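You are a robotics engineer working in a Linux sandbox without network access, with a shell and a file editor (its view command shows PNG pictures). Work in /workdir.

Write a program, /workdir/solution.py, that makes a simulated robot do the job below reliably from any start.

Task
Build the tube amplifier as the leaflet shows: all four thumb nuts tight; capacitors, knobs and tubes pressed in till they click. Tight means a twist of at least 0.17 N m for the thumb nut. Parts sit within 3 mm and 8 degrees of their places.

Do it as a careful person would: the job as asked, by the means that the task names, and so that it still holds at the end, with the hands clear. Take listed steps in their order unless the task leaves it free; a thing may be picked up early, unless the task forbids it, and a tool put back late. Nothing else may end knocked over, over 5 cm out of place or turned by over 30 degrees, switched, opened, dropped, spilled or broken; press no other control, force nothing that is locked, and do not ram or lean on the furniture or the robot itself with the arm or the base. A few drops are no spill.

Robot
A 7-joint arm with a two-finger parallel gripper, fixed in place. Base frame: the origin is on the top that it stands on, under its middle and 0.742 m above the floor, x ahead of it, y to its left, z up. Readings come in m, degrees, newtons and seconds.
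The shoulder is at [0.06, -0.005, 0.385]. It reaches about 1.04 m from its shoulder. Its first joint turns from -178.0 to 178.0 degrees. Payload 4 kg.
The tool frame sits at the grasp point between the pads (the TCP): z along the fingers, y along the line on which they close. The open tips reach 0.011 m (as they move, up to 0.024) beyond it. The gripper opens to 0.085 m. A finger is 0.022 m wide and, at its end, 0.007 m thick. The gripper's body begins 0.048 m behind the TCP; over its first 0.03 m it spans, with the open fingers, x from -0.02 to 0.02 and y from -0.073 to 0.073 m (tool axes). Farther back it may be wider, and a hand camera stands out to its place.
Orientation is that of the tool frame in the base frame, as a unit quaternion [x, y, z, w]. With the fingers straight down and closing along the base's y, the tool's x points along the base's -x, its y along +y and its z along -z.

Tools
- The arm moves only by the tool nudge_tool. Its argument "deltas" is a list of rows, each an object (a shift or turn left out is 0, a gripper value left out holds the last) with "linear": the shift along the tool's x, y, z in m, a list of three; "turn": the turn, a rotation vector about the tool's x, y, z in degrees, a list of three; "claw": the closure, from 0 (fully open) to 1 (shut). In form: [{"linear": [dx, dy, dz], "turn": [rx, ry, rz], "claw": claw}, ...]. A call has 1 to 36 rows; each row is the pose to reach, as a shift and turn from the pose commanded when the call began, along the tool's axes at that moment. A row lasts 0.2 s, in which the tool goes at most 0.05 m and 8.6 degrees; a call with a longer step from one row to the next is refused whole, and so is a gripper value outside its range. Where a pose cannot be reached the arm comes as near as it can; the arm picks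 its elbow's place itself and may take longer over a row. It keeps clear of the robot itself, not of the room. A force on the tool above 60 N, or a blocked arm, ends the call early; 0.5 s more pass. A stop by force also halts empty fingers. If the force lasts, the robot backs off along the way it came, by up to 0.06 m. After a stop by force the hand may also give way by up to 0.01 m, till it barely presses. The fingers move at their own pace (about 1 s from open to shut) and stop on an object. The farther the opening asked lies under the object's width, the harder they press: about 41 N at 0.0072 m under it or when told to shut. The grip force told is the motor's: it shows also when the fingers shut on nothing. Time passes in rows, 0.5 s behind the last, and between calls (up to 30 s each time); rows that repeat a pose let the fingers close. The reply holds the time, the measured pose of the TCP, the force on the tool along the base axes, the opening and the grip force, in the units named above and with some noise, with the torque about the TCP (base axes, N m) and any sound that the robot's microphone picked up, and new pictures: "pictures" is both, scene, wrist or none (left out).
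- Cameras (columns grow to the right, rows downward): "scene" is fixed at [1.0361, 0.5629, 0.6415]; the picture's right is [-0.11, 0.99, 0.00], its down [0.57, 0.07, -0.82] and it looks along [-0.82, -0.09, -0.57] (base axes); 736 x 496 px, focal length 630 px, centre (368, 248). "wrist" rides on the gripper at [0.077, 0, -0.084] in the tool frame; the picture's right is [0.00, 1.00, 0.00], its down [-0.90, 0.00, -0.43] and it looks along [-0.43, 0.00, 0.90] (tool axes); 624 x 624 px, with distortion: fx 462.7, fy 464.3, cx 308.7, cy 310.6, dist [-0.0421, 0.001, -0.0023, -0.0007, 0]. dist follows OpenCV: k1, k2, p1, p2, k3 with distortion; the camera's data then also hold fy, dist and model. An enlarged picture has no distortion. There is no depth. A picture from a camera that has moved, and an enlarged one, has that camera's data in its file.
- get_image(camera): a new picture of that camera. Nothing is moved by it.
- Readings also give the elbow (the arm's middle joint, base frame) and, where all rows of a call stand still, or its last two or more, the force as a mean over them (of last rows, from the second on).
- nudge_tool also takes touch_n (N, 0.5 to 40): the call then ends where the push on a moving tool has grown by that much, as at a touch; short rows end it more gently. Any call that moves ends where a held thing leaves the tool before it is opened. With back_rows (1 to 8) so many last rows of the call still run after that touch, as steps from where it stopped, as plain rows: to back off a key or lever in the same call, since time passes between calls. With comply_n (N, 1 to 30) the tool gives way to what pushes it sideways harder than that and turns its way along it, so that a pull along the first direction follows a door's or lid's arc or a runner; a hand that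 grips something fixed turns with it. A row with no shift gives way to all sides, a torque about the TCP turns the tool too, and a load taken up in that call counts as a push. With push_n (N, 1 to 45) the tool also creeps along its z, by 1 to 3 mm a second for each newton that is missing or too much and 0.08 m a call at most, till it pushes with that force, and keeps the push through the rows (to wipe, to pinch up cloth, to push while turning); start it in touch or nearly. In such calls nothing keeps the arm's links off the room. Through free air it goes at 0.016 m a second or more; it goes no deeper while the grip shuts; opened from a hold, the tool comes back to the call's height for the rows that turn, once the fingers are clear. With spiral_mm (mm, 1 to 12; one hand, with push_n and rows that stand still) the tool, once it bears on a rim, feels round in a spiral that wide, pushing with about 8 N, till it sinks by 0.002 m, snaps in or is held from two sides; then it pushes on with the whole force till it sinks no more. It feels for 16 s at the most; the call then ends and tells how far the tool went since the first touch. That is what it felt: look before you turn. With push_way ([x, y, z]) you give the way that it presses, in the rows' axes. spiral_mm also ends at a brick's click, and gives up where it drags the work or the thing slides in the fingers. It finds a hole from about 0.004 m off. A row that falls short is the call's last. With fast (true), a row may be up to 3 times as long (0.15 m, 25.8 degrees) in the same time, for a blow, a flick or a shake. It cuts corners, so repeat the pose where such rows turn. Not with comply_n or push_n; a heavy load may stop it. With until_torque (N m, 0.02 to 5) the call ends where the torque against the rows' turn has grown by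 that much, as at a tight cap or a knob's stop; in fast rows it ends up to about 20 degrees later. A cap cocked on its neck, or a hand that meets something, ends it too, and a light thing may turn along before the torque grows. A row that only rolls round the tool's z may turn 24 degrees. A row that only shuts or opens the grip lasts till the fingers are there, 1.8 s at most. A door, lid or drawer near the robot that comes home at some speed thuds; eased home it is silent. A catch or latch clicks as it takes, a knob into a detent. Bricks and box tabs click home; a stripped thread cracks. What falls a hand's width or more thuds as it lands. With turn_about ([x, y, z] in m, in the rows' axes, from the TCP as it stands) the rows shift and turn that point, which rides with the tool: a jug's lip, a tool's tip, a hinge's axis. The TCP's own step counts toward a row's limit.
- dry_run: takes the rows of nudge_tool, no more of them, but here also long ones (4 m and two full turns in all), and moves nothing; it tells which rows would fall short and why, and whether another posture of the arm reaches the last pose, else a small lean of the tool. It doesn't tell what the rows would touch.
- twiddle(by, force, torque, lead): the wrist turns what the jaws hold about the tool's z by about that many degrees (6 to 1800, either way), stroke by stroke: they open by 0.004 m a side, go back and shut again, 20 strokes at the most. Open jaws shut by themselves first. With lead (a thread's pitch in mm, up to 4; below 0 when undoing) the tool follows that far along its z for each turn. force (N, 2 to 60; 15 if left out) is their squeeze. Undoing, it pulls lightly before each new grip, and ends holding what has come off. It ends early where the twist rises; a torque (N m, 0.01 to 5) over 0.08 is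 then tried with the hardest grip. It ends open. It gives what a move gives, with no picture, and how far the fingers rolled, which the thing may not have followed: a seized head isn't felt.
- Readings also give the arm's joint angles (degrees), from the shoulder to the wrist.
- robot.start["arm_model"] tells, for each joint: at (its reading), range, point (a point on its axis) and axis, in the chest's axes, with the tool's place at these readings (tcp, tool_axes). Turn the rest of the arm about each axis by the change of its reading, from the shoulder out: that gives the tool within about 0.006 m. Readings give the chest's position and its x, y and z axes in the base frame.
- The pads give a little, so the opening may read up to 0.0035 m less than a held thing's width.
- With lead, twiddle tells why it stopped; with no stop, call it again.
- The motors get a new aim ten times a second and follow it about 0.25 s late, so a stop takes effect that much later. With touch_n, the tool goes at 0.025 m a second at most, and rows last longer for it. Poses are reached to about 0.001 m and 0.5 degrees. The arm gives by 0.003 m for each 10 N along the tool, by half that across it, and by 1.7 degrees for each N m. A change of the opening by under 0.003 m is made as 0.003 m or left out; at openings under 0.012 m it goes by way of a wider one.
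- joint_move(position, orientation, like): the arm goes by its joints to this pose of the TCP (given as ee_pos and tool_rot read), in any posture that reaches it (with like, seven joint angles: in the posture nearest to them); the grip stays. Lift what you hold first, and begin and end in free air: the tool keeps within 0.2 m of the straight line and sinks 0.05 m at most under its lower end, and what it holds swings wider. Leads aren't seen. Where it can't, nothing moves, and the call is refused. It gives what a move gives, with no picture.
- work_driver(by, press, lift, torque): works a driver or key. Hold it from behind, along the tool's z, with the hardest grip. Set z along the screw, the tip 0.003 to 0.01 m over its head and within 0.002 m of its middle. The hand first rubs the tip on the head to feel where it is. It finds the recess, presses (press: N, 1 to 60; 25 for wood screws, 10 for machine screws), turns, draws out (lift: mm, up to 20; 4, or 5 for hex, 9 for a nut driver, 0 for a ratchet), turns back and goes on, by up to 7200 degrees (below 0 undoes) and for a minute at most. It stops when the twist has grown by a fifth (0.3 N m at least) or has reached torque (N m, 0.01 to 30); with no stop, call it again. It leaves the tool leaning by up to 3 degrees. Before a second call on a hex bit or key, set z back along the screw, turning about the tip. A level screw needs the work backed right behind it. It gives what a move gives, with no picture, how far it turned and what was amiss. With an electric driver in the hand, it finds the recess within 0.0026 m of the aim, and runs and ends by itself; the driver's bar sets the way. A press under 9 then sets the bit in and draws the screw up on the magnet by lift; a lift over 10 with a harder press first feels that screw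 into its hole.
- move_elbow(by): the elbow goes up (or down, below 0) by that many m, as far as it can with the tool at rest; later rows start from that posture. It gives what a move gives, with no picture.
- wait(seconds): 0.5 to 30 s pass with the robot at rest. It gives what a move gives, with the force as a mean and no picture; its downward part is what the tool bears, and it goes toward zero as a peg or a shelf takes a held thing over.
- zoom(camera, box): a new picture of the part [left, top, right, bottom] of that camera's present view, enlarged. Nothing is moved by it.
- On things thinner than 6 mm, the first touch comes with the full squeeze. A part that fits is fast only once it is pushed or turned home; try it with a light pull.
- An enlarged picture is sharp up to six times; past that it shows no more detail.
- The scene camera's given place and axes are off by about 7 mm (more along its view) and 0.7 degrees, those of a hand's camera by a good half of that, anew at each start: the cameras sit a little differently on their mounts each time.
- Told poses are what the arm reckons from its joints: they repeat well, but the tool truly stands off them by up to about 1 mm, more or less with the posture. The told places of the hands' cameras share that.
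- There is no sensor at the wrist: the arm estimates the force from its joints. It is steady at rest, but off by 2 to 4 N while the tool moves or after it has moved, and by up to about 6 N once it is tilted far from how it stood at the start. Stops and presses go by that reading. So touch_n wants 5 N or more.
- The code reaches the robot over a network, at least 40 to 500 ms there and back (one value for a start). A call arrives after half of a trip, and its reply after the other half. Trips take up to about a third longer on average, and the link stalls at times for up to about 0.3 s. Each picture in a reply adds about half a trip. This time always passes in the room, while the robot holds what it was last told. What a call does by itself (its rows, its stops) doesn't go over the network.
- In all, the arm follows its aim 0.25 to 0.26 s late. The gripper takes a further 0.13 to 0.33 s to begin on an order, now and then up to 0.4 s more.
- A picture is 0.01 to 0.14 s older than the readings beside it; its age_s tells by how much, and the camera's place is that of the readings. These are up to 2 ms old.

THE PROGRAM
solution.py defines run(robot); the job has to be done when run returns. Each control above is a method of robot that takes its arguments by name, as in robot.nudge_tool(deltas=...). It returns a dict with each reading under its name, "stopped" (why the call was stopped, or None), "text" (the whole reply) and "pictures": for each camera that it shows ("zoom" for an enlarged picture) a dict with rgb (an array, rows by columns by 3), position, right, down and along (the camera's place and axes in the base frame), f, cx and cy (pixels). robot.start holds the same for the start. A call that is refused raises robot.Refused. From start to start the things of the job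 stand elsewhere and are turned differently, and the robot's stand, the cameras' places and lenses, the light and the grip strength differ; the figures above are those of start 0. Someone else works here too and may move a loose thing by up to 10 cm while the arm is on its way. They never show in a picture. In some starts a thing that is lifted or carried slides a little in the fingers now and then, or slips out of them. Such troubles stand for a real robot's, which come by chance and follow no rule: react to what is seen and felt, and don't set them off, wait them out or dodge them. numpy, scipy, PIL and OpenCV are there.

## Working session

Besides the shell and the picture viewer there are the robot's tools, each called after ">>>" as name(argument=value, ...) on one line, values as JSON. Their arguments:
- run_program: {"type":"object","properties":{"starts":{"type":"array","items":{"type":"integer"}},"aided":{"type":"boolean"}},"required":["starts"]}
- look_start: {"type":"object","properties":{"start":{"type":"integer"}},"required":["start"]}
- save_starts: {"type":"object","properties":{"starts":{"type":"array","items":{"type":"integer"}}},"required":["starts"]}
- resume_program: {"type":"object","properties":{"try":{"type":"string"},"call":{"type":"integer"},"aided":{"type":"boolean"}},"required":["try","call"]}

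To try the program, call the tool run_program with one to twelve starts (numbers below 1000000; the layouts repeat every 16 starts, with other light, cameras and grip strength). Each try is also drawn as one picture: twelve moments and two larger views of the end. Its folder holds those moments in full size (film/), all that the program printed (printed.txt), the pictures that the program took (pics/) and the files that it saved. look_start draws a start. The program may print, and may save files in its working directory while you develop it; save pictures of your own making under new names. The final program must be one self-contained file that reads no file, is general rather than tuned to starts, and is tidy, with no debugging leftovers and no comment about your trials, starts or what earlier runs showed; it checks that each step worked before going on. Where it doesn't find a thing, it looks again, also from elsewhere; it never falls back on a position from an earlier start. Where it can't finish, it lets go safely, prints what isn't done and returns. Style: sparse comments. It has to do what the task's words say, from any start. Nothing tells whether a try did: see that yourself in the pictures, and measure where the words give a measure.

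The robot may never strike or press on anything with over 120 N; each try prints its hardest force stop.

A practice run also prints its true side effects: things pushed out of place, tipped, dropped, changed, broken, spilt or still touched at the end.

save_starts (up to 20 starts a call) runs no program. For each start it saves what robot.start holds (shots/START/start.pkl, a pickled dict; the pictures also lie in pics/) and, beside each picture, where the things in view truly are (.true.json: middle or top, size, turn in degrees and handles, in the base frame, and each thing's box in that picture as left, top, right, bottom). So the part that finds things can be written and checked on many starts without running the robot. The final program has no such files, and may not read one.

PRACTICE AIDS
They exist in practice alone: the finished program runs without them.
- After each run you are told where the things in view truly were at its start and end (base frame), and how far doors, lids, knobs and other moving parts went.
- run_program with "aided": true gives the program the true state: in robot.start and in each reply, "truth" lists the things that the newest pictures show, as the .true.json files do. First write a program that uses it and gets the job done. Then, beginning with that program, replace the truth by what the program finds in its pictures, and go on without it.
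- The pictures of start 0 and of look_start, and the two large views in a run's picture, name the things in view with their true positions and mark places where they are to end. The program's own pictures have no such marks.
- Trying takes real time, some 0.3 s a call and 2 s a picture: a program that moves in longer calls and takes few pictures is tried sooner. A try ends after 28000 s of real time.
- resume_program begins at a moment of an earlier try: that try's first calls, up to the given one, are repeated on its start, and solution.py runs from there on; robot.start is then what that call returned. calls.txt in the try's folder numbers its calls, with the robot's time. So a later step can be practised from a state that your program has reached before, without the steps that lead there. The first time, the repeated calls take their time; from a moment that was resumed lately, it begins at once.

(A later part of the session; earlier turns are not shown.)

```bash
cd /workdir; cat src/40_planning.py src/50_handling.py
```

```text
# ---------------------------------------------------------------- planning

Move = collections.namedtuple("Move", "cost pitch width gap grip take leave")
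BACK = pose(-45 * Z)
LIFT = 16 * Z
PITCHES = (0, 10, 20, 30, 35, 45, 55, 60, 75, 90, 105, 120, 135, 150)


def grips(shape, pitch):
    """Ways to hold a thing across its handle with the hand pitched against it: costs and poses in the tool frame."""
    middle, half, tip = shape.handle.T[:3, 3], shape.handle.half[2] - 1, tip_reach(2 * shape.handle.half[0])
    line = middle + np.linspace(-half, half, 40)[:, None] * Z
    found = []
    for along, bite, side in itertools.product(np.linspace(-1, 1, 3) * (half - 6) if half > 8 else [0],
                                               (1, 2, 3, 4, 5, 7, 9, 12), (-8, -4, 0, 4, 8) if pitch else [0]):
        grip = pose([side, 0, tip - bite], rot(pitch * Y) @ DOWN @ rot(90 * Z)) @ pose(-middle - along * Z)
        x, _, z = apply(grip, line).T
        touching = (np.abs(x) < 10.5) & (z < tip - 0.5)
        length = touching.mean() * 2 * half
        if length > min(half, 8) and not (shape is TUBE and touching[0]):
            inset = np.mean(tip - z[touching])
            found.append((3 * max(1 - length / min(2 * half, 18), 0) + 5 / inset + max(inset - 11, 0) / 4
                          + (x[touching].mean() / 7) ** 2 + along * (shape is TUBE) / 20, grip))
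    return tuple(map(np.array, zip(*found)))


def grip_families(shape, steepest):
    """Groups of like grips, as (pitch, width, costs, poses in the tool frame)."""
    handle = shape.handle
    for pitch in sorted({way * pitch for way in (-1, 1) for pitch in PITCHES if pitch <= steepest}, key=abs):
        costs, held = grips(shape, pitch)
        for turn in {BOARD: (0, 180), PLATE: (0, 90, 180, 270)}.get(shape, [0]):
            yield pitch, 2 * handle.half[0], costs, held @ handle.T @ turned(turn * Z) @ inverse(handle.T)
    for way in (-90, 90) * (steepest == 180):
        bites = np.array([0.8, 0.5, 0.3]) * shape.radius
        yield 90, 2 * shape.half, 6 + 5 / bites, pose((tip_reach(2 * shape.half) - bites[:, None]) * Z, rot(way * X))


def reach_cost(arm, tools):
    """How awkward it is to work at these tool poses."""
    lean = angle_between(tools[..., :3, 2], -Z)
    return (np.max([strain(arm.posture(T)) for T in (tools, shifted(tools, 3 * LIFT), tools @ BACK)], axis=0)
            + (lean / 50) ** 2 + 100 * (lean > 80) + 2 * np.abs(tools[..., 2, 1]))


def room_cost(tools, gaps, solids, rise, back=BACK):
    """How cramped it is to come, grip and go at these tool poses; 100 where the hand does not fit."""
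    hand = np.concatenate([hand_spheres(gap) for gap in gaps])
    fingers, rest = hand[hand[:, 3] < 5], hand[hand[:, 3] >= 5]
    cost, behind = np.zeros(len(tools)), tools @ back
    for part, stop in ((fingers[fingers[:, 2] > fingers[:, 2].max() - 3], tools), (rest, tools), (fingers, tools),
                       (fingers, 0.7 * tools + 0.3 * behind), (fingers, behind), (rest, behind),
                       (rest, shifted(tools, rise)), (rest, shifted(behind, LIFT))):
        least, enough = (3, 14) if part is rest else (1, 2.5)
        left = cost < 100
        room = clearance(stop[left], part, solids, enough)
        cost[left] = np.maximum(cost[left], np.where(room < least, 100, 1.5 * (enough - room) / (enough - least)))
    return cost


def plan_move(bench, thing, places, steepest=180, pitch_cost=0.0, skew=0):
    """The best way to take a thing and leave it at one of the places, or None.

    With skew, the closing fingers turn the thing by that angle.
    """
    arm, shape, solids = bench.arm, thing.shape, bench.obstacles(thing)
    starts, spins = [thing.T], np.eye(4)[None]
    if isinstance(shape, Round):
        axis = thing.T[:3, 2]
        pivots = [Z, -Z] if abs(axis[2]) < 0.5 else rot(np.arange(0, 360, 45)[:, None] * Z) @ X
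        axes = list(rot(skew * np.array(pivots)) @ axis) if skew else [axis]
        axes += [-axis for axis in axes if shape is SPACER and axis[2] < 0.8]
        starts = [pose(thing.T[:3, 3], rot(heading(axis) * Z) @ rot(angle_between(axis, Z) * Y)) for axis in axes]
        spins = turned(np.arange(0, 360, 10)[:, None] * Z)
    ends = [np.concatenate([T @ spins for T in poses]) for poses in (starts, places)]
    best = Move(50, *[None] * 6)
    for pitch, width, costs, held in grip_families(shape, steepest):
        gaps = np.minimum([width + 10 + skew, width + 8], OPEN)
        total = costs + pitch_cost * abs(pitch) + thing.failed.count((width, pitch)) * 2
        rough = [reach_cost(arm, end @ inverse(held[costs.argmin()])) for end in ends]
        chosen = []
        for end, gap, reach, rise, later in zip(ends, gaps, rough, (LIFT, 3 * LIFT), (rough[1].min(), 0)):
            tools = end @ inverse(held)[:, None]
            left = total[:, None] + reach + later < best.cost
            extra = np.full(left.shape, 100.0)
            if left.any():
                extra[left] = room_cost(tools[left], (gap, width), solids, rise)
                extra[extra < 100] += reach_cost(arm, tools[extra < 100])
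            total = total + extra.min(1)
            chosen.append(tools[np.arange(len(held)), extra.argmin(1)])
        k = total.argmin()
        if total[k] < best.cost:
            best = Move(total[k], pitch, width, gaps[0], held[k], chosen[0][k], chosen[1][k])
    return best if best.width else None


def free_spots(bench, count, without=()):
    """Points on the mat or the table, in easy reach, with room round them and well in from the table's edge."""
    local = (grid(440, 220, 20) - 80 * Y).reshape(-1, 3)
    points = apply(bench.mat, local)
    around = bench.ground(points[:, None] + grid(40, 40, 20).reshape(-1, 3))
    points[:, 2] = around.max(1)
    fixed = bench.obstacles(*without)
    room = np.min([solid.distance(points + 6 * Z) for solid in fixed if solid.half[0] < 400], axis=0)
    out = (points - bench.arm.shoulder)[:, :2]
    cost = (np.abs(norm(out) - 540) / 5 + 3 * np.maximum(heading(out) - 70, 0) - np.minimum(room, 90)
            + np.maximum(-240 - local[:, 1], 0) / 2 + 1000 * ((np.ptp(around, axis=1) > 1) | (room < 30)))
    found = []
    for _ in range(count):
        found.append(points[cost.argmin()])
        cost += 100 * (norm(points - found[-1]) < 90)
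    return found


def plan_regrasp(bench, thing):
    """A move that leaves a part where it is easier to take: upright, about to tip upright, or else on its side."""
    shape, spots = thing.shape, free_spots(bench, 2, [thing])

    def resting(tilt, sides):
        turns = [(spot, rot((heading(bench.arm.shoulder - spot) + side) * Z) @ rot(tilt * Y))
                 for spot in spots for side in sides]
        return [pose(spot + shape.depth(R[:, 2]) * Z, R) for spot, R in turns]

    choices = [(resting(0, [0]), 90)] * (shape is not TUBE) + [(resting(30, (120, 180, 240)), 90)] * (shape in (NUT, KNOB))
    choices.append((resting(92 if shape is TUBE else 90, (-50, 0, 50)), 180))
    for skew in (0, 20, 35, 50) if abs(thing.T[2, 2]) < 0.5 else (0, 10):
        for places, steepest in choices:
            move = plan_move(bench, thing, places, steepest - skew, skew=skew)
            if move:
                return move
    return None


def leanings(step, rolls):
    leans = itertools.product(range(0, 360, step), (4, 20, 35, 47, 57, 66, 73, 79), rolls)
    side, lean, roll = np.array(list(leans)).T[..., None]
    return rot(side * Z) @ rot(lean * Y) @ DOWN @ rot(roll * Z)


def tips_at(points, turns, gap, finger=0):
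    """Tool poses that have the lowest edge or corner of both finger tips, or of one, at the points."""
    low = np.clip(-3 * turns[..., 2, :], -1, 1) * [11, 3.75 if finger else gap / 2 + 7.5, 0]
    return (pose(points, turns) @ pose(-low - [0, finger * (gap / 2 + 3.75), tip_reach(gap)])).reshape(-1, 4, 4)


def openness(arm, foot, gap, solids):
    """How well the hand gets at a part that stands or lies on this point."""
    tools = tips_at(foot + 2.5 * Z, leanings(12, (0, 180)), gap)
    tools = tools[strain(arm.posture(shifted(tools, 3 * LIFT))) + strain(arm.posture(tools)) < 100]
    ways = np.sum(room_cost(tools, [gap], solids, LIFT) < 100)
    room = min(solid.distance(foot + 6 * Z) for solid in solids if solid.half[0] < 400)
    return np.log(1 + min(ways, 25)) + min(room, 50) / 50 - max(norm((foot - arm.shoulder)[:2]) - 780, 0) / 40


def strokes(arm, thing, shifts, gap, finger, solids):
    """For each shift the best way to push a part by it with a finger tip: its cost and the tool's first pose."""
    shape, centre, axis = thing.shape, thing.T[:3, 3], thing.T[:3, 2]
    below, above, hand = shape.depth(axis), shape.depth(-axis), hand_spheres(gap)
    turns = leanings(4, range(0, 360, 45))
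    tools = tips_at(centre + above * Z, turns, gap, finger)
    rough = (strain(arm.posture(shifted(tools, 15 * unit(arm.shoulder - centre)))) + turns[:, 2, 2]
             - clearance(tools, hand, solids, 12))
    turns = turns[np.argsort(rough + np.random.default_rng(len(thing.failed)).uniform(0, 2, len(rough)))[:150]]
    for shift in shifts:
        way = unit(shift)
        rolls = abs(axis[2]) < 0.4 and abs(axis @ way) < 0.45
        points = [centre + along * axis * [1, 1, 0] - back * way + height * Z
                  for along in ((-24, 0, 22) if shape is TUBE else [0]) for back in range(3, int(shape.half) + 25, 4)
                  for height in (2.5 - below, 0, above - 5, above - 2)]
        tools = tips_at(np.array(points)[:, None], turns, gap, finger)
        before, after = (clearance(shifted(tools, ahead * way), hand[hand[:, 2] > hand[:, 2].max() - 16], thing.solids)
                         for ahead in (0, 5))
        square = (before - after) / 5
        fits = (before > -2.5) & (after < 0) & ((before > 2) & (square > 0.6) | rolls & (square > -0.1))
        cost = np.where(fits, 6 * (1 - square) + (before < 2), 100.0)
        for stop in (tools, shifted(tools, shift), shifted(tools, shift / 2)):
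            cost[cost < 100] += reach_cost(arm, stop[cost < 100])
            cost[cost < 100] += room_cost(stop[cost < 100], [gap], solids, 3 * LIFT, np.eye(4))
        yield cost.min(), tools[cost.argmin()]


def plan_shove(bench, thing):
    """A push that gets a part nearer to where it can be gripped, as opening, tool pose and shift; or None."""
    arm, shape, solids = bench.arm, thing.shape, bench.obstacles(thing)
    foot, width = thing.T[:3, 3] - shape.depth(thing.T[:3, 2]) * Z, 2 * shape.radius + 10
    now, gains, shifts = openness(arm, foot, width, solids), [], []
    for side in range(0, 360, 20):
        path = np.linspace(0, 40 * rot(side * Z) @ X, 9)
        room = clearance(shifted(thing.T, path + 3 * Z), as_spheres(shape.skin), solids)
        shift = path[np.cumprod(room > min(room[0], 1) - 0.5).sum() - 1]
        gain = openness(arm, foot + shift, width, solids) - now
        if norm(shift) > 12 and gain > 0.1:
            gains.append(gain)
            shifts.append(shift)
    found = [(cost - 4 * gain, gap, tool, shift) for gap, finger in ((0, 0), (OPEN, 1), (OPEN, -1))
             for gain, shift, (cost, tool) in zip(gains, shifts, strokes(arm, thing, shifts, gap, finger, solids))
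             if cost < 100]
    print('   strokes', len(shifts), [(round(c), round(g), round(heading(s) - heading(bench.mat[:3, 0]))) for c, g, t, s in sorted(found, key=lambda one: one[0])[:4]])  #D
    return min(found, key=lambda one: one[0])[1:] if found else None


# ---------------------------------------------------------------- handling

FOUND = 0.58
AROUND = [(x, y, 0, 0, 0, 0) for x, y in ((3, 0), (-3, 0), (0, 3), (0, -3))]


def top_evidence(view, palette, shape, T):
    """Above 0 where the end that the view shows says that T has the part the right way round."""
    facing = unit(view.eye - T[:3, 3]) @ T[:3, 2]
    middle, around = (view.project(apply(T, rim(0, 0, radius, np.sign(facing) * shape.half)[0])) for radius in (2, 6))
    if abs(facing) < 0.25 or not view.shows(around).all():
        return 0.0
    middle, around = sample(view.rgb, middle), sample(view.rgb, around)
    if shape is CAPACITOR:
        return facing * (1 - 2 * palette.likeness(shape, middle).mean())
    return facing * np.clip(1 + (tones(middle)[2].mean() - tones(around)[2].mean()) / 0.15, -2, 1)


def spot_slab(bench, thing, views, half):
    """Finds the board or the plate in the views, flat on the mat or else at any tilt; tells whether it did."""
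    point = np.r_[thing.T[:2, 3], bench.mat[2, 3]]
    T, share = match_slab(bench, views, thing.shape, point, half, [thing])
    if share < 0.85:
        T, share = max((T, share + 0.05), match_slab(bench, views, thing.shape, point + 20 * Z, half, [thing], True),
                       key=lambda fit: fit[1])
    print('inspect', thing.shape.name, round(share, 2), where(bench, T))  #D
    if share > 0.6:
        thing.T = T
    return share > 0.6


def inspect(bench, thing):
    """Takes a close look at a loose thing; tells whether it is still there."""
    shape, point, axis = thing.shape, thing.T[:3, 3], thing.T[:3, 2]
    if shape not in COUNTS:
        return spot_slab(bench, thing, close_views(bench, point, None, flanks(bench, point), [thing]), 260)
    sides = flanks(bench, point) if abs(axis[2]) > 0.7 else [Z + 0.6 * axis, Z - 0.6 * axis]
    views = close_views(bench, point, 30 + shape.half, sides, [thing])
    score, T = match_near(bench, views, shape, apply(thing.T, shape.core * Z), 12, [thing])
    print('inspect', shape.name, round(score, 2), T is not None and where(bench, T), end=' ')  #D
    if score < 0.65 * SURE[shape]:
        return False
    if shape in (CAPACITOR, KNOB):
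        up = sum(top_evidence(view, bench.palette, shape, T) for view in views)
    else:
        up = 1 if shape is TUBE else T[2, 2]
    print('up', round(up, 2), off(bench, shape, T))  #D
    thing.T = T if up > 0 else T @ turned(180 * X)
    return True


def close_in(arm, goal, point, way, distances):
    """Nears goal along a way, in stages that take out the lag at a point of the tool; tells whether it touched."""
    lag = np.zeros(3)
    for distance in distances:
        stop = shifted(goal, -distance * way)
        if arm.follow(arm.line(arm.aim, shifted(stop, lag), 5 if distance > 5 else 2, 3), touch_n=9):
            return True
        lag += 0.7 * (apply(stop, point) - apply(arm.pose, point))
    print('  lag', (apply(stop, point) - apply(arm.pose, point)).round(1), end=' ')  #D
    return False


def take(bench, thing, move):
    arm, shape = bench.arm, thing.shape
    small = shape in COUNTS
    thing.failed.append((move.width, move.pitch))
    bench.travel(move.take @ BACK, move.gap, move.take)
    view = bench.picture(thing.T[:3, 3], small and shape.half + 20)
    R.note('take', shape=shape.name, T=thing.T)  #D
    T, share = search_pose([view], shape, thing.T, [2, 2, not small, 3 * small, 3 * small, 3], AROUND, bench.obstacles(thing))
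    print('  take', move.pitch, round(move.cost, 1), round(share, 2), (T - thing.T)[:2, 3], end=' ')  #D
    if share < FOUND:
        raise Trouble(f"the {shape.name} is not where it was")
    tool, thing.T = shifted(move.take, (T - thing.T)[:3, 3]), T
    if close_in(arm, tool, tip_reach(move.gap) * Z, tool[:3, 2], (26, 16, 4, 0)):
        raise Trouble(f"the fingers do not get round the {shape.name}")
    arm.follow([arm.aim], 0)
    print('gap', round(arm.gap, 1), arm.reply['finger_force'], arm.force)  #D
    if abs(arm.gap + 1 - move.width) > 3.5:
        arm.follow([arm.aim], move.gap)
        raise Trouble(f"the fingers have missed the {shape.name}")
    bench.held, bench.grip = thing, inverse(arm.pose) @ tool @ move.grip
    bench.grip[1, 3] = move.grip[1, 3]
    if small or thing.rest is None or not bench.on_plinth(thing):
        thing.rest = tool @ move.grip
    if arm.follow(arm.line(arm.aim, shifted(arm.aim, LIFT), 4), touch_n=12 if small else 20):
        raise Trouble(f"the {shape.name} does not come up")
    if check_grip(bench) > 5:
        raise Trouble(f"the {shape.name} slides in the fingers")


def check_grip(bench):
    """Sees how the held thing sits in the fingers; returns how far it has slid."""
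    arm, shape, old = bench.arm, bench.held.shape, bench.grip
    if arm.gap < 6:
        raise Trouble(f"the {shape.name} has slipped out")
    view = bench.picture((arm.pose @ old)[:3, 3], shape in COUNTS and shape.half + 16)
    R.note('grip', shape=shape.name, grip=old, mount=bench.mount)  #D
    down = -unit(view.tool[2, :3] * [1, 0, 1])
    starts = [np.r_[far * rot(side * Y) @ down, turn * Y] for side, turn in ((0, 0), (-40, 0), (40, 0), (0, -12), (0, 12))
              for far in (4, 8, 12, 16, 0, -4) if far or turn]
    T, share = search_pose([view], shape, view.tool @ old, [2, 0.5, 1.5, 1, 5, 1], starts, view.blinds, view.tool[:3, :3])
    new = inverse(view.tool) @ T  #D
    print('  grip', round(share, 2), (new - old)[:3, 3].round(1), rotvec(new[:3, :3] @ old[:3, :3].T).round(1), off(bench, shape, T))  #D
    if share < FOUND:
        raise Trouble(f"the {shape.name} does not sit in the fingers as it should")
    bench.grip = inverse(view.tool) @ T
    return norm((bench.grip - old)[:3, 3])


def aimed(bench, tool, place):
    """The tool's pose, near the given one, that has the held thing at the place."""
    if bench.held.shape in COUNTS:
        now = (tool @ bench.grip)[:3, :3]
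        place = pose(place[:3, 3], rot(swing(now[:, 2], place[:3, 2])) @ now)
    return place @ inverse(bench.grip)


def sink(arm, depth, step, force=9):
    return arm.follow(arm.line(arm.aim, shifted(arm.aim, -depth * Z), step), touch_n=force)


def let_go(bench):
    arm, thing = bench.arm, bench.held
    thing.T, bench.held = arm.pose @ bench.grip, None
    arm.follow([arm.aim], arm.gap + 8)


def back_off(arm):
    arm.follow(arm.line(arm.aim, arm.aim @ BACK, 10))


def put_down(bench, move):
    arm, place = bench.arm, move.leave @ move.grip
    bench.travel(shifted(move.leave, 40 * Z), beyond=move.leave)
    with contextlib.suppress(Trouble):
        check_grip(bench)
    goal = aimed(bench, move.leave, place)
    if not close_in(arm, goal, bench.grip[:3, 3], -Z, (20, 14, 4)):
        sink(arm, 12, 0.6, 6)
    print('  put', (arm.pose - goal)[:3, 3], where(bench, place))  #D
    bench.held.failed.pop()
    let_go(bench)
    back_off(arm)


def free_hand(bench):
    """Gets the hand empty and clear after a mishap; what it still holds goes back to where it came from."""
    arm, thing = bench.arm, bench.held
    if thing and arm.gap > 6:
        back = thing.rest @ inverse(bench.grip)
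        if norm((back - arm.pose)[:2, 3]) > 20:
            arm.follow(arm.line(arm.aim, shifted(arm.aim, 50 * Z), 3), touch_n=25)
            with contextlib.suppress(Trouble):
                bench.travel(shifted(back, 45 * Z), beyond=back)
    if thing and arm.gap > 6:
        sink(arm, arm.pose[2, 3] - bench.mat[2, 3] + 10, 2, 7)
        let_go(bench)
    elif thing:
        thing.T, bench.held = arm.pose @ bench.grip, None
        thing.T[2, 3] = bench.ground(thing.T[:3, 3]) + 10
    back_off(arm)


def seek(bench, thing):
    """Looks for a thing that is gone from its place: nearby at first, then all over the bench."""
    shape, point = thing.shape, thing.T[:3, 3]
    out = unit((point - bench.arm.shoulder) * [1, 1, 0])
    if shape in COUNTS:
        bench.things.remove(thing)
    known, views = len(bench.things), []
    for sides in (flanks(bench, point), [Z + 0.35 * out, Z - 0.45 * out], None):
        views += close_views(bench, point, None, sides, [thing], 360) if sides else overview(bench)
        R.note('seek', count=len(views), point=point, shape=shape.name); save(bench, f'seek{R.n}')  #D
        if shape in COUNTS:
            add_parts(bench, views, shape, atop=True)
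        if len(bench.things) > known or shape not in COUNTS and spot_slab(bench, thing, views, 260 if sides else 580):
            break
    for found in bench.things[known:]:
        found.failed = thing.failed


def shove(bench, thing, gap, tool, shift):
    """Pushes or rolls a part along with a finger tip."""
    arm = bench.arm
    bench.travel(shifted(tool, 3 * LIFT), gap, tool)
    touched = close_in(arm, tool, tip_reach(gap) * Z, -Z, (26, 12, 4, 0))
    stopped = arm.follow(arm.line(arm.aim, shifted(arm.aim, shift), 2), touch_n=14)
    print('PUSH', thing.shape.name, round(gap), touched, stopped, (arm.pose - tool)[:3, 3].round(1), shift.round(1), R.n)  #D
    arm.follow(arm.line(arm.aim, shifted(arm.aim, 3 * LIFT), 8))
    thing.T = shifted(thing.T, 0.6 * (arm.pose - tool)[:3, 3] * [1, 1, 0])


def fetch(bench, step, place):
    """Takes a loose part in a grip that can bring it to the place, if need be by way of other grips or a push."""
    shape = step.shape

    def plan(thing):
        return plan_move(bench, thing, [place], step.steepest, 0.05)

    def bother(thing):
        return 12 * len(thing.failed) + (plan(thing) or [20])[0] - 100 * bench.on_plinth(thing)

    for _ in range(12):
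        if not bench.loose(shape):
            add_parts(bench, overview(bench), shape, atop=True)
        loose = bench.loose(shape)
        if not loose:
            raise Trouble(f"no {shape.name} is to be seen")
        thing = min(loose, key=bother) if loose[1:] else loose[0]
        if not inspect(bench, thing):
            seek(bench, thing)
        elif move := plan(thing):
            take(bench, thing, move)
            return move
        elif shape not in COUNTS:
            break
        elif move := plan_regrasp(bench, thing):
            take(bench, thing, move)
            put_down(bench, move)
        else:
            thing.failed.append(None)
            if stroke := plan_shove(bench, thing):
                shove(bench, thing, *stroke)
    raise Trouble(f"there is no way to grip the {shape.name}")
```

```bash
cd /workdir; cat src/55_fitting.py; cat dev/kin.py dev/logger.py dev/tail.py dev/ed.py
```

```text
# ---------------------------------------------------------------- building

def move_plinth(bench, T):
    change = T @ inverse(bench.things[0].T)
    for thing in bench.built():
        thing.T = change @ thing.T


def sight_plinth(bench):
    """Finds what is built so far by its topmost big part, in case it has been moved."""
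    top = [thing for thing in bench.built() if thing.shape not in COUNTS][-1]
    point = top.T[:3, 3]
    views = close_views(bench, point, None, flanks(bench, point), bench.built(), 330)
    T, share = match_slab(bench, views, top.shape, point, 280, bench.built())
    if top.shape is PLINTH and T[:3, 0] @ top.T[:3, 0] < 0:
        T = T @ turned(180 * Z)
    T, share = fit_pose(views, PLINTH, T @ inverse(top.T) @ bench.things[0].T, [3, 3, 0, 0, 0, 2], [5, 3, 2])
    print('plinth', round(share, 2), where(bench, T))  #D
    if share > 0.6 and norm(apply(T - bench.things[0].T, PLINTH.skin)).max() > 2:
        move_plinth(bench, T)


def sight_studs(bench):
    """Finds the plinth's place to a fraction of a mm by its studs."""
    plinth = bench.things[0]
    whole = bench.look(apply(plinth.T, 50 * Z), 270, without=bench.built())
    T, _ = fit_pose([whole], PLINTH, plinth.T, [4, 4, 0, 0, 0, 2], [5, 3, 2])
    tips = [pose([x, y, 74]) for x, y in STUDS]
    views = [bench.picture(apply(T @ tip, -4 * Z), 20) for tip in tips]
    for reaches in ([3, 2, 1.5], [1, 0.6]):
        sights = [(view, *seen_outline(view, STUD, T @ tip),
                   lambda x, back=view.back, tip=tip: back @ nudged(T, x) @ tip) for view, tip in zip(views, tips)]
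        x, share = fit_edges(sights, [3, 3, 0, 0, 0, 2], reaches)
        T = nudged(T, x)
    print('studs', round(share, 2), (T - plinth.T)[:3, 3], off(bench, PLINTH, T))  #D
    if share < 0.7:
        raise Trouble("the studs are not where they were")
    move_plinth(bench, T)


def sight_mark(bench, step, spots):
    """Looks past the held part at a stud, ring, shaft or socket; returns how far off it is from where it was."""
    arm, start = bench.arm, bench.arm.aim
    blinds = hand_blinds(arm.gap) + placed(step.shape.solids, bench.grip)
    asides = [0 * X] + [far * rot(side * Z) @ X for far in (12, 25, 45) for side in range(0, 360, 45)]
    stops = shifted(start, np.array(asides))
    free = (clearance(stops, bench.body(), bench.obstacles()) > 10) & (strain(arm.posture(stops)) < 100)

    def shown(option):
        tool, T = option
        points = apply(inverse(tool) @ T, step.mark.skin)
        framed = angle_between(points[0] - LENS[:3, 3], LENS[:3, 2]) < 33
        return min(np.mean(~hidden(points, LENS[:3, 3], blinds)), 0.5) * framed - norm((tool - start)[:3, 3]) / 200

    marks = [bench.things[0].T @ pose([*spot, step.top]) for spot in spots]
    stop, expected = max(itertools.product([start, *stops[free]], marks), key=shown)
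    bench.glide([stop])
    view = bench.picture(expected[:3, 3], 22)
    R.note('mark', shape=step.mark.name, T=expected, mount=bench.mount)  #D
    bench.glide([start])
    T, share = search_pose([view], step.mark, expected, [2, 2, 0, 0, 0, 0], AROUND, placed(blinds, view.tool))
    print('  mark', round(share, 2), (T - expected)[:2, 3], norm((stop - start)[:3, 3]).round(), round(shown((stop, expected)), 2))  #D
    if share < FOUND:
        raise Trouble(f"the {step.mark.name} is not where it was")
    return (T - expected)[:3, 3]


def line_up(bench, step, spot, move):
    """Brings the held part to just over its mark; returns its place at home and the tool's pose for that."""
    small = step.shape in COUNTS
    foot = step.shape.half if small else 0
    entry = step.top - step.home + foot
    place = bench.things[0].T @ pose([*spot, step.home])
    goal = aimed(bench, move.leave, place)
    bench.travel(shifted(goal, (entry + 35) * Z), beyond=goal)
    check_grip(bench)
    place = shifted(place, small * sight_mark(bench, step, [spot] if small else STUDS))
    goal = aimed(bench, goal, place)
    if close_in(bench.arm, shifted(goal, entry * Z), apply(bench.grip, -foot * Z), -Z, (14, 8, 4.5, 2)):
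        raise Trouble("something is in the way")
    return place, goal


def slide_on(bench, goal, slack):
    """Lowers the held part till it is about home; where it catches, it feels round for the way."""
    arm = bench.arm
    for _ in range(4):
        if not sink(arm, 6, 0.6):
            sink(arm, (arm.aim - goal)[2, 3] + 7, 1.2)
        brief(arm, goal)  #D
        if (arm.pose - goal)[2, 3] < slack:
            return
        arm.follow([arm.aim] * 2, push_n=9, spiral_mm=4, push_way=(-arm.aim[2, :3]).tolist())
        brief(arm, goal)  #D
        arm.follow(arm.line(arm.aim, shifted(arm.aim, arm.force * GIVE), 3))
        arm.aim = arm.pose
    raise Trouble(f"the {bench.held.shape.name} does not go on")


def hover(bench, thing, point, gap):
    """Brings the upright hand over a point of a part, rolled to where it has room; returns its pose at the point."""
    arm = bench.arm
    tools = pose(point, rot(np.arange(0, 360, 10)[:, None] * Z) @ DOWN)
    cost = (reach_cost(arm, tools) + room_cost(tools, [gap], bench.obstacles(thing), LIFT)
            + angle_between(tools[:, :3, 0], arm.pose[:3, 0]) / 200)
    tool = tools[cost.argmin()]
    bench.travel(shifted(tool, 30 * Z), gap, tool)
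    return tool


def press_home(bench, thing):
    """Presses on a part with the shut finger tips, ever harder, till it clicks."""
    arm = bench.arm
    tool = hover(bench, thing, apply(thing.T, (thing.shape.half + tip_reach(0)) * Z), 0)
    if not close_in(arm, tool, tip_reach(0) * Z, -Z, (14, 8)):
        sink(arm, 16, 0.8, 7)
    brief(arm, tool)  #D
    touch = arm.aim
    for force in (14, 22, 30, 38, 45, 51, 54):
        if arm.clicked or (arm.pose - tool)[2, 3] < -5:
            break
        arm.follow(arm.line(arm.aim, shifted(arm.aim, (arm.force - force * Z) * GIVE), 1))
    brief(arm, tool)  #D
    arm.follow([*arm.line(arm.aim, touch, 3), *arm.line(touch, shifted(touch, 45 * Z), 10)])
    if not arm.clicked:
        raise Trouble(f"the {thing.shape.name} does not click")


def screw_down(bench, thing):
    """Turns a nut that sits on its stud till the twist says that it is tight."""
    arm = bench.arm
    point = hover(bench, thing, apply(thing.T, (tip_reach(24) - 1) * Z), 33)[:3, 3]
    for _ in range(6):
        level = pose(point, rot(swing(arm.pose[:3, 2], -Z)) @ arm.pose[:3, :3])
        if close_in(arm, level, tip_reach(24) * Z, -Z, (14, 1, 0) if arm.pose[2, 3] > point[2] + 14 else (1, 0)):
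            raise Trouble("the fingers do not get round the thumb nut")
        stopped = arm.read(bench.robot.twiddle(by=1800, lead=1, torque=0.28))["stopped"]
        arm.aim = arm.pose
        brief(arm, thing.T)  #D
        if stopped:
            break
    back_off(arm)
    if "torque asked for" not in str(stopped):
        raise Trouble("the thumb nut does not get tight")


def sits(bench, thing, place, slack):
    """Looks whether a part stands straight at its place, at most slack too high."""
    shape, point = thing.shape, place[:3, 3]
    views = close_views(bench, point, shape.half + 15 if shape in COUNTS else None, flanks(bench, point), [thing], 220)
    R.note('after', shape=shape.name, T=place)  #D
    starts = [(0, 0, rise, 0, 0, 0) for rise in (3, 6)]
    T, share = search_pose(views, shape, place, [1, 1, 3, 2, 2, 1], starts, bench.obstacles(thing))
    off_by, tilt = T[:3, 3] - point, angle_between(T[:3, 2], Z)
    print('  seat', round(share, 2), off_by.round(1), tilt.round(1), 'home', off(bench, shape, place))  #D
    return share > 0.5 and norm(off_by[:2]) < 3.5 and abs(off_by[2]) < slack and tilt < (7 if shape in COUNTS else 1.5)


def bring(bench, step, spot):
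    """Takes a loose part to the spot and lets go of it as deep as it goes without force."""
    if step.shape not in COUNTS and not bench.on_plinth(bench.loose(step.shape)[0]):
        sight_studs(bench)
    move = fetch(bench, step, bench.things[0].T @ pose([*spot, step.home]))
    thing, bench.arm.clicked = bench.held, False
    place, goal = line_up(bench, step, spot, move)
    slide_on(bench, goal, step.slack)
    let_go(bench)
    back_off(bench.arm)
    thing.T = place
    return thing


def fit_part(bench, step, spot):
    shape, place = step.shape, bench.things[0].T @ pose([*spot, step.home])
    near = [thing for thing in bench.loose(shape) if norm((thing.T - place)[:2, 3]) < 5]
    if near and sits(bench, near[0], place, step.slack + 1):
        thing = near[0]
        thing.T = place
    else:
        thing = bring(bench, step, spot)
    if shape is NUT:
        screw_down(bench, thing)
    elif shape in (CAPACITOR, KNOB, TUBE) and not bench.arm.clicked:
        press_home(bench, thing)
    if not sits(bench, thing, thing.T, 2.5):
        raise Trouble(f"the {shape.name} does not sit as it should")
    thing.fitted = True


def build(bench, jobs):
    """Does the jobs in their order and strikes them off; gives up after six mishaps with one of them."""
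    mishaps, astray = 0, None
    while jobs and mishaps < 6:
        step, spot = jobs[0]
        print('==', step.shape.name, spot, 't', bench.arm.reply['time'])  #D
        bench.arm.read(bench.robot.wait(seconds=0.5)); save(bench, str(len(jobs)) + 'abcdefg'[:mishaps])  #D
        try:
            if astray and not inspect(bench, astray):
                seek(bench, astray)
            if mishaps:
                sight_plinth(bench)
            fit_part(bench, step, spot)
            jobs.pop(0)
            mishaps, astray = 0, None
        except (Trouble, bench.robot.Refused) as trouble:
            print("TROUBLE", R.n, end=' ')  #D
            print(f"{step.shape.name}: {trouble}")
            mishaps, astray = mishaps + 1, bench.held
            free_hand(bench)


def run(robot):
    bench = Bench(robot)
    jobs = [(step, spot) for step in STEPS for spot in step.spots]
    for attempt in range(3):
        try:
            survey(bench, attempt)
        except Trouble as trouble:
            print(f"survey: {trouble}")
        else:
            build(bench, jobs)
            with contextlib.suppress(Trouble):
                bench.look(bench.things[0].T[:3, 3], 450)
            break
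    print("Not done: " + ", ".join(step.shape.name for step, _ in jobs) if jobs else "The amplifier is built.")
# kinematic run of the whole build on random layouts:  kin.py seed0 seed1   (seed<16: the real layout)
from fake import *
import env,time,traceback
res=pickle.load(open('dev/fits.pkl','rb')); E=env; LOG=[]
E.R=R; R.n=0; E.where=where; E.off=lambda *a:''; E.brief=lambda *a:0; E.save=lambda *a:0
E.print=lambda *a,**k:LOG.append(' '.join(map(str,a)))
Fake.wait=lambda s,**k:s.r
def note(name,**k):
    if name=='noway': LOG.append(f"NOWAY {B.arm.joints.round()} -> {B.arm.posture(k['beyond']).round()} z {B.arm.aim[2,3]:.0f} {k['goal'][2,3]:.0f}"); pickle.dump((B.mat,[(t.shape.name,t.T) for t in B.things],B.held and B.things.index(B.held),B.grip,B.arm.joints,B.arm.aim,B.arm.gap,k,J),open(f'dev/noway{seed}.pkl','wb'))
R.note=staticmethod(note)
class V0: pass
def picture(s,*a,**k):
    v=V0(); v.tool=s.arm.pose; v.blinds=[]; return v
Bench.picture=picture
E.search_pose=lambda views,shape,T,*a:(T,1.); E.sight_studs=lambda b:b.look(apply(b.things[0].T,50*Z),270,without=b.built()); E.sight_plinth=lambda b:0
E.spot_slab=lambda b,t,views,h:bool(views); E.top_evidence=lambda *a:1; E.seek=lambda *a:LOG.append('NOVIEW')
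def match_near(b,views,sh,p,r,w):
    T=w[0].T
    if 25<angle_between(T[:3,2],Z)<35 and w[0].rest is not None: T=pose(np.r_[T[:2,3],b.ground(T[:3,3])+sh.half])
    return float(bool(views)),T
E.match_near=match_near
def slide(b,goal,slack): b.arm.follow(b.arm.line(b.arm.aim,goal))
E.slide_on=slide; E.sink=lambda arm,*a:arm.follow(arm.line(arm.aim,shifted(arm.aim,-4*Z)))
def press(b,t): hover(b,t,apply(t.T,(t.shape.half+24)*Z),0); b.arm.clicked=True
E.press_home=press; E.screw_down=lambda b,t:hover(b,t,apply(t.T,23*Z),33)
_take=E.take; _n=Fake.nudge_tool
def tk(b,t,m):
    b.robot.w=m.width
    if m.cost>12 or m.gap>m.width+11 and t.shape in COUNTS: LOG.append(f'HARD {t.shape.name[-4:]} c{m.cost:.0f} p{m.pitch} s{m.gap-m.width-10:.0f}')
    _take(b,t,m)
def nudge(s,deltas,**k):
    r=_n(s,deltas,**k)
    if len(deltas)==1 and deltas[0].get('claw')==1: r['finger_gap']=s.w/1000
    return r
E.take=tk; Fake.nudge_tool=nudge
def parts(n):
    r=Fake(n); M=inverse(true_frame(r)); out=[]
    for t in r.start['truth']:
        if t['name'] in KIND:
            c=1000*np.array(t['centre']); k=[T2 for s,t2,ns,T2 in res if int(s)%16==n and norm((T2[:3,3]-c)[:2])<6 and t['tilt']]
            out.append((KIND[t['name']],apply(M,c),t['tilt'],(M@k[0])[:3,:3] if k else None))
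    return M@true_pose(r.start,'plinth'),out
for seed in range(int(sys.argv[1]),int(sys.argv[2])):
    rng=np.random.default_rng(seed); I,J=(seed,seed) if seed<16 else rng.integers(0,16,2); del LOG[:]; t0=time.time()
    r=Fake(J); B=b=Bench(r); b.mat=M=true_frame(r); b.unknown=[]; P,ps=parts(I)
    if P[0,0]<0: P=P@turned(180*Z)
    b.things=[Thing(PLINTH,M@P),Thing(BOARD,M@pose([-260,60,0])),Thing(PLATE,M@pose([270,5,0]))]
    ps+=[(KNOB,np.array([x,-200,0]),0,'free') for x in (0,70)]
    for sh,c,tilt,Rm in ps:
        for k in range(300):
            move=isinstance(Rm,str) or seed>=16 and tilt in (0,90,92) and not(sh is TUBE and tilt==0) and not (sh is SPACER and c[1]>-80) and k<200
            Rr=rot(rng.uniform(0,360)*Z)@rot(tilt*Y) if move or Rm is None else Rm
            T=M@pose(c+move*rng.normal(0,20,3),Rr)
            if move: T[2,3]=b.ground(T[:3,3])+sh.depth(T[:3,2])
            if clearance(T[None],as_spheres(sh.skin),b.obstacles())[0]>-1.6-k/100 or not move and Rm is not None: break
        b.things.append(Thing(sh,T))
    jobs=[(s,p) for s in STEPS for p in s.spots]
    try: build(b,jobs)
    except Exception: LOG.append('TROUBLE '+traceback.format_exc())
    txt='\n'.join(LOG); keep=[l for l in LOG if l.startswith(('NOWAY','HARD','NOVIEW')) or ': ' in l]
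    print(seed,(int(I),int(J)),'left',len(jobs),[where(b,t.T) for t in b.loose(jobs[0][0].shape)] if jobs else '','puts',txt.count('  put '),'push',txt.count('PUSH'),'jm',txt.count('JOINTS'),'aside',sum(l.startswith('  mark') and float(l.split()[-2])>0 for l in LOG),min(float(l.split()[-1]) for l in LOG if l.startswith('  mark')),f'{time.time()-t0:.0f}s',' | '.join(dict.fromkeys(keep))[:700]); sys.stdout.flush()

import pickle, time
np.set_printoptions(precision=2, suppress=True, linewidth=170)
class Logged:
    def __init__(s, robot):
        s._r = robot; s.start = robot.start; s.Refused = robot.Refused; s.n = 0
        s.f = open('log.pkl', 'wb'); s.put('start', {}, robot.start)
    def put(s, name, kw, r):
        r = dict(r)
        if r.get('pictures'):
            r['pictures'] = {k: {**v, 'rgb': cv2.imencode('.png', v['rgb'])[1]} for k, v in r['pictures'].items()}
        pickle.dump((s.n, name, kw, r), s.f); s.f.flush()
    def note(s, name, **kw):
        pickle.dump((s.n, 'note:' + name, kw, {}), s.f); s.f.flush()
    def __getattr__(s, name):
        fn = getattr(s._r, name)
        def call(**kw):
            s.n += 1
            r = fn(**kw); s.put(name, kw, r); s.last = r; return r
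        return call
def true_frame(robot):
    d = robot.start['truth']
    b=[t for t in d if 'board' in t['name']][0]; p=[t for t in d if 'plate' in t['name']][0]
    v=np.subtract(p['centre'],b['centre']); a=np.degrees(np.arctan2(v[1],v[0])-np.arctan2(-55,530))
    R=rot(a*Z)
    return pose(1000*np.r_[b['centre'][:2],b['foot_top_z'][0]]-R@[-260,60,0],R)
def where(b,T):
    P=inverse(b.mat)@T
    return f"{P[:3,3].round(1)} t{angle_between(P[:3,2],Z):.0f} h{heading(P[:3,2] if abs(P[2,2])<.99 else P[:3,0]):.1f}"
def off(b,shape,T):
    d=[t for t in R.last.get('truth') or [] if shape.name.split()[-1] in t['name']]
    if not d: return ''
    P=[1000*np.array(t['centre'] if shape in COUNTS else [*t['centre'][:2],t['foot_top_z'][0]]) for t in d]
    k=np.argmin(norm(P-T[:3,3])); e=T[:3,3]-P[k]
    return f"ERR{e.round(1)}"+('' if shape in COUNTS else f" {(heading(T[:3,0])-d[k]['yaw']+90)%180-90:.1f}") if norm(e)<25 else 'ERR?'
def save(b,name):
    R.note('state',label=name,start={k:v for k,v in b.robot.start.items() if k!='pictures'}|{'pictures':{'wrist':{**b.robot.start['pictures']['wrist'],'rgb':np.zeros((624,624,0),np.uint8)}}},mount=b.mount,mat=b.mat,pal=vars(b.palette),aim=b.arm.aim,grip=b.grip,
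           held=b.things.index(b.held) if b.held else None,things=[{**vars(t),'shape':t.shape.name} for t in b.things])
    print('STATE',name,'call',R.n)
def restore(robot,run,name):
    import glob
    f=open(glob.glob(f'/workdir/runs/{run}')[0]+'/log.pkl','rb')
    while True:
        e=pickle.load(f)
        if e[1]=='note:state' and e[2]['label']==name: break
    s=e[2]; now=robot.start; robot.start=s['start']; b=Bench(robot); b.unknown=[]; R.n=e[0]
    b.arm.read(now if 'ee_pos' in now else robot.wait(seconds=.5)); b.arm.aim=s['aim']
    b.mount,b.mat,b.grip=s['mount'],s['mat'],s['grip']; b.palette=Palette.__new__(Palette); vars(b.palette).update(s['pal'])
    S={x.name:x for x in (PLINTH,BOARD,PLATE,*COUNTS)}
    for t in s['things']:
        b.things.append(Thing(S[t['shape']],t['T'])); vars(b.things[-1]).update({**t,'shape':S[t['shape']]})
    if s['held'] is not None: b.held=b.things[s['held']]
    return b

_out = open('out.txt', 'w')
def print(*a, **k):
    import builtins, re, io
    s = io.StringIO(); builtins.print(*a, file=s, **k)
    _out.write(re.sub(r' +', ' ', s.getvalue()).replace('[ ', '[').replace(' ]', ']')); _out.flush()

def brief(arm,goal):
    t=arm.reply['text'].split('\n'); t=[l[:400] for l in t if not l.startswith(('time','ee_pos','tool_rot','ft_','finger','joint','elbow','chest','mean f'))]
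    print('   >',(arm.pose-goal)[:3,3].round(1),'F',arm.force,'T',arm.reply['ft_torque'],round(arm.gap,1),'|'.join(t).replace('; the commanded pose now lies on the row\'s line, as far along as the tool got','').replace('the force on the tool changed by as much as was asked','touch'))
def tr(b,name,p):
    b.picture(p,30); d=[t for t in R.last['truth'] if name in t['name']]; print('   truth',[((1000*np.array(t['centre'])-p).round(1),t['tilt'],t['yaw']) for t in sorted(d,key=lambda t:norm(1000*np.array(t['centre'])-p))[:1]]); R.note('after')

_run = run
def run(robot):
    import traceback
    global R
    R = Logged(robot)
    try: _run(R)
    except Exception: print(traceback.format_exc())
def sub(p,a,b,n=1):
    import glob
    p=glob.glob('/workdir/src/'+p+'*')[0] if p[0].isdigit() else p
    s=open(p).read(); assert a in s,(p,a); open(p,'w').write(s.replace(a,b) if n==0 else s.replace(a,b,n))
def put(p,text):
    """replace top-level function/class (or method, if text is indented) of the same name; append if new"""
    import glob,re
    p=glob.glob('/workdir/src/'+p+'*')[0]; s=open(p).read(); text=text.strip('\n')
    ind,head=re.match(r'( *)((?:def|class) \w+)',text).groups()
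    m=re.search(r'^'+ind+head+r'\b.*?(?=\n\n+ {0,%d}[^ \n]|\n*\Z)'%len(ind),s,re.S|re.M)
    open(p,'w').write(s[:m.start()]+text+s[m.end():] if m else s.rstrip('\n')+('\n\n' if ind else '\n\n\n')+text+'\n\n\n')
def drop(p,head,ind=''):
    import glob,re
    p=glob.glob('/workdir/src/'+p+'*')[0]; s=open(p).read()
    m=re.search(r'^'+ind+head+r'\b.*?\n\n+(?= {0,%d}[^ \n]|\Z)'%len(ind),s,re.S|re.M); open(p,'w').write(s[:m.start()]+s[m.end():])
```

```bash
cd /workdir; grep -h "tube" runs/023_start64/out.txt | head; cat dev/hard.py dev/fake.py dev/surv.py dev/sum.py dev/res.sh; cat dev/env.py
```

```text
S tube 0.55 0.55 [94.3 106.3 12.7] t92 h-65.6
S tube 0.49 0.49 [249. 181.2 7.6] t106 h96.6
Not done: cover plate, thumb nut, thumb nut, thumb nut, thumb nut, knob, knob, knob, tube, tube
from fake import *
def setup(n):
    r=Fake(n); b=Bench(r); b.mat=true_frame(r); b.unknown=[]
    for sh,name in((PLINTH,'plinth'),): b.things.append(Thing(sh,true_pose(r.start,name)))
    b.things.append(Thing(PLATE,b.things[0].T@pose(61*Z)))
    return r,b
def show(b,m):
    if not m: return None
    return f"cost {m.cost:.1f} pitch {m.pitch} w {m.width:.0f} gap {m.gap:.0f} lean {angle_between(m.take[:3,2],-Z):.0f} toward {heading(-(inverse(b.mat)@m.take)[:3,2]):.0f} q {b.arm.posture(m.take).round()}"
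if __name__=='__main__':
  for n,sh,p,tilt,hs in ((0,TUBE,(249,181,9),104,(50,70,90,110,130)),(11,TUBE,(240,214,4),92,(37,)),(13,TUBE,(275,276,5),92,(180,))):
    r,b=setup(n)
    for h in hs:
        th=Thing(sh,b.mat@pose(p,rot(h*Z)@rot(tilt*Y))); print(n,h,show(b,plan_regrasp(b,th)))
# kinematic stand-in for the robot, to shake out bugs offline
from env import *
exec(open('/workdir/dev/logger.py').read().split('_out =')[0])
class Fake:
    class Refused(Exception): pass
    def __init__(s,n):
        s.start=pickle.load(open(f'/workdir/shots/{n}/start.pkl','rb')); s.r=dict(s.start); s.a=Arm(s); s.jm=0
        s.start['truth']=json.load(open(f'/workdir/shots/{n}/pics/000_scene.true.json'))['things']
    def put(s,T,q,dt):
        r=s.r=dict(s.r); r.update({'ee_pos':T[:3,3]/1000,'tool_rot':Rotation.from_matrix(T[:3,:3]).as_quat(),'joint angles':q,'time':r['time']+dt,'stopped':None,'text':''}); s.a.read(r); return r
    def nudge_tool(s,deltas,**k):
        P=[s.a.pose@pose(1000*np.array(d['linear']),rot(d['turn'])) for d in deltas]
        for a,b in zip([s.a.pose]+P,P): assert norm((a-b)[:3,3])<50 and norm(rotvec(a[:3,:3].T@b[:3,:3]))<8.6
        r=s.put(P[-1],s.a.track(s.a.joints,np.repeat(P,2,0))[-1],.7+.2*len(P))
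        if 'claw' in deltas[-1]: r['finger_gap']=.0853*(1-deltas[-1]['claw'])
        return r
    def joint_move(s,position,orientation,like):
        s.jm+=1
        return s.put(pose(1000*np.array(position),Rotation.from_quat(orientation).as_matrix()),np.array(like),1+np.abs(like-s.a.joints).max()/21)
class R: last={}; note=staticmethod(lambda *a,**k:0)
def bench_of(run,name):
    import pickle as pk
    f=Fake(0); f.start=[e for e in load(glob.glob('/workdir/runs/'+run)[0],False) if e[1]=='note:state' and e[2]['label']==name][0][2]['start']; f.r=dict(f.start); f.a=Arm(f)
    b=restore(f,run,name); L=load(glob.glob('/workdir/runs/'+run)[0],False)
    last=[e[3] for e in L if 'ee_pos' in e[3] and e[0]<=R.n][-1]; b.arm.read(last); f.a.read(last); b.arm.aim=b.arm.pose
    return b
# offline replay of the survey on logged wide views
from fake import *
import env
for k in ('where','off','R'): setattr(env,k,globals()[k])
env.print=lambda *a,**k:0
for run in sorted(sum((glob.glob('runs/'+a) for a in sys.argv[1:]),[])):
    L=load(run); f=Fake(0); f.start=L[0][3]; b=Bench(f); M=true_frame(f); b.mat=M.copy()
    first=notes(L,'state')[0][0]; V=views_of(L)
    wide=[V[e[0]] for e in L if e[1]=='zoom' and e[2]['box']==[0,0,624,624] and e[0]<=first][-15:]
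    it=iter(wide)
    def look(*a,**k):
        v=next(it); v.remount(np.eye(4) if b.mount is None else b.mount); return v
    b.look=look; env.find_mat=lambda b:vars(b).update(palette=Palette(wide[-9:],M),mat=M.copy()); env.feel_height=lambda b:M[2,3]-b.mat[2,3]; env.close_views=lambda *a,**k:[]
    o=[]
    def add(b,views,sh):
        F=[match_near(b,views,sh,p,12-sh.core) for p in blobs(b,views,sh)[:COUNTS[sh]+7]]; s=''
        P=[1000*np.array(t['centre']) for t in f.start['truth'] if KIND.get(t['name']) is sh]
        good=[k for k,(sc,T) in enumerate(F) if T is not None and (norm(P-T[:3,3]).min()<5 or sh is KNOB and sc>.45)]
        o.append(sh.name[-4:]+':'+','.join(f'{k}/{F[k][0]*100:.0f}' for k in good)+f' x{100*max([F[k][0] for k in range(len(F)) if k not in good]+[0]):.0f}')
        for k in good: b.things.append(Thing(sh,F[k][1]))
    env.add_parts=add; survey(b,0); E=inverse(M)@b.mat
    print(run[5:],E[:2,3].round(1),heading(E[:3,0]).round(2),[round(float(norm((t.T-true_pose(f.start,t.shape.name))[:3,3])),1) for t in b.things[:3]],*o)
import sys,glob,re,numpy as np
for d in sorted(sum((glob.glob('/workdir/runs/'+a+'_*') for a in sys.argv[1:]),[]),key=lambda d:(d.split('/')[-1][:3],int(d.split('start')[-1]))):
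    t=open(d+'/out.txt').read(); n=int(d.split('start')[-1])
    lo=lambda k:min([float(x) for x in re.findall(k,t)] or [9])
    print(d.split('/')[-1],'L',n%16,'| puts',t.count(' put ['),'spir',t.count('tool went'),'jm',t.count('JOINTS'),'| min insp',lo(r'inspect \D+([\d.]+)'),'take',lo(r'take \S+ \S+ ([\d.]+)'),'grip',lo(r'grip ([\d.]+)'),'mark',lo(r'mark ([\d.]+)'),'seat',lo(r'seat ([\d.]+)'),'|',t.strip().split('\n')[-1][:70])
    for l in re.findall(r'(?:TROUBLE|PUSH).*',t)[:7]: print('    ',l[:150])
#!/bin/bash
# res.sh RUN LABEL NJOBS_LEFT [python statements]
cat > /workdir/dev/r.py <<EOF
def run(robot):
    b=restore(robot,'$1','$2'); arm=b.arm; b.things[0].fitted=True
    jobs=[(step, spot) for step in STEPS for spot in step.spots][-$3:]
    $4
    build(b,jobs); print('left',len(jobs))
EOF
/workdir/dev/b.sh dev/r.py
import glob,sys
sys.path.insert(0,'/workdir/dev')
from util import *
exec(compile(''.join(open(f).read() for f in sorted(glob.glob('/workdir/src/*.py'))),'ALL','exec'))
def true_pose(r,name,k=0):
    t=[t for t in r['truth'] if name in t['name']][k]
    return pose(1000*np.r_[t['centre'][:2],t['foot_top_z'][0]],rot(t['yaw']*Z))
def draw(view,pts,img=None,k=1,col=(255,0,0)):
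    if img is None: img=cv2.resize(view.rgb,None,fx=k,fy=k,interpolation=cv2.INTER_CUBIC)
    for p in (view.project(pts)+.5)*k-.5:
        if np.abs(p).max()<1e4: cv2.circle(img,(int(p[0]*16),int(p[1]*16)),14,col,-1,cv2.LINE_AA,4)
    return img
def views_of(L,mount=np.eye(4)):
    """call number -> View with finger masks"""
    V={}; gap=85
    for e in L:
        if 'finger_gap' in e[3]: gap=min(85,1000*e[3]['finger_gap'])
        if e[1]=='zoom' and e[2]['camera']=='wrist':
            v=View(e[3]['pictures']['zoom'],mount); v.tool=v.told@inverse(LENS); v.blinds=placed(hand_blinds(gap),v.tool); v.gap=gap; v.n=e[0]
            for s in v.blinds: v.cover(s.corners(1))
            V[e[0]]=v
    return V
def notes(L,name): return [(e[0],e[2]) for e in L if e[1]=='note:'+name]
def sets(pat=('012_*','013_*','014_*','015_*')):
    for run in sorted(sum((glob.glob('/workdir/runs/'+p) for p in pat),[])):
        L=load(run); c=notes(L,'calib')
        if not c: continue
        k,c=c[0]; import os
        if not os.path.exists(run+'/cal.pkl'):
            views=[v for i,v in views_of(L,c['mount']).items() if i<=k][-5:]
            pickle.dump(fit_mount(views,c['board'],c['mount']),open(run+'/cal.pkl','wb'))
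        if run.split('/')[-1]<'014': c['M']=c['M']@pose([0,10,0])
        c['board'],c['mount'],c['share']=pickle.load(open(run+'/cal.pkl','rb'))
        yield run.split('start')[-1],L,c,views_of(L,c['mount'])
_print=print
def print(*a,**k):
    import io,re
    s=io.StringIO(); _print(*a,file=s,**k); _print(re.sub(r' +',' ',s.getvalue()).replace('[ ','[').replace(' ]',']'),end='')
def wire(view,solids,img,k=1,col=(255,0,0)):
    for s in solids:
        if s.is_round:
            a=np.linspace(0,2*np.pi,25); lines=[np.c_[np.cos(a),np.sin(a),0*a+z] for z in (-1,1)]+[np.linspace([np.cos(t),np.sin(t),-1],[np.cos(t),np.sin(t),1],30) for t in a[::3]]*int(s.half[2]>100)
        else:
            C=np.array(list(itertools.product((-1,1),repeat=3))); lines=[np.linspace(a,b,12) for a in C for b in C if (b-a).sum()==2 and np.abs(b-a).sum()==2]
        for l in lines:
            P=apply(s.T,l*s.half); P=P[(P-view.eye)@view.pose[:3,2]>30]
            if len(P)>1: cv2.polylines(img,[(((view.project(P)+.5)*k-.5)*16).astype(np.int32)],False,col,1,cv2.LINE_AA,4)
    return img
KIND={'brass spacer':SPACER,'capacitor':CAPACITOR,'thumb nut':NUT,'control knob':KNOB,'amplifier tube':TUBE}
def closes(L,V):
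    G={}
    for n,k in notes(L,'close'): G.setdefault(str(k['t']),(k['t'],[]))[1].append(V[n])
    return list(G.values())
def crop(v,c,half,size=300,pts=None,txt=''):
    s=v.scale(c); k=size/(2*half*s); p=v.project(c)
    M=np.array([[k,0,size/2-k*p[0]],[0,k,size/2-k*p[1]]]); im=cv2.warpAffine(v.rgb,M,(size,size),flags=cv2.INTER_CUBIC)
    if pts is not None:
        for q in v.project(pts)@M[:,:2].T+M[:,2]: cv2.circle(im,(int(q[0]*16),int(q[1]*16)),12,(255,0,0),-1,cv2.LINE_AA,4)
    cv2.putText(im,txt,(2,12),0,.45,(255,0,255),1); return im
def opened(run):
    L=load(glob.glob('/workdir/runs/'+run)[0]); m=[e[2]['mount'] for e in L if e[1].startswith('note') and e[2].get('mount') is not None]
    return L,views_of(L,m[-1] if m else np.eye(4))
def over(v,shape,T,half=22,size=400,txt=''):
    return crop(v,T[:3,3],half,size,apply(T,seen_outline(v,shape,T,v.blinds)[0]),f'{v.n} {txt}')
```

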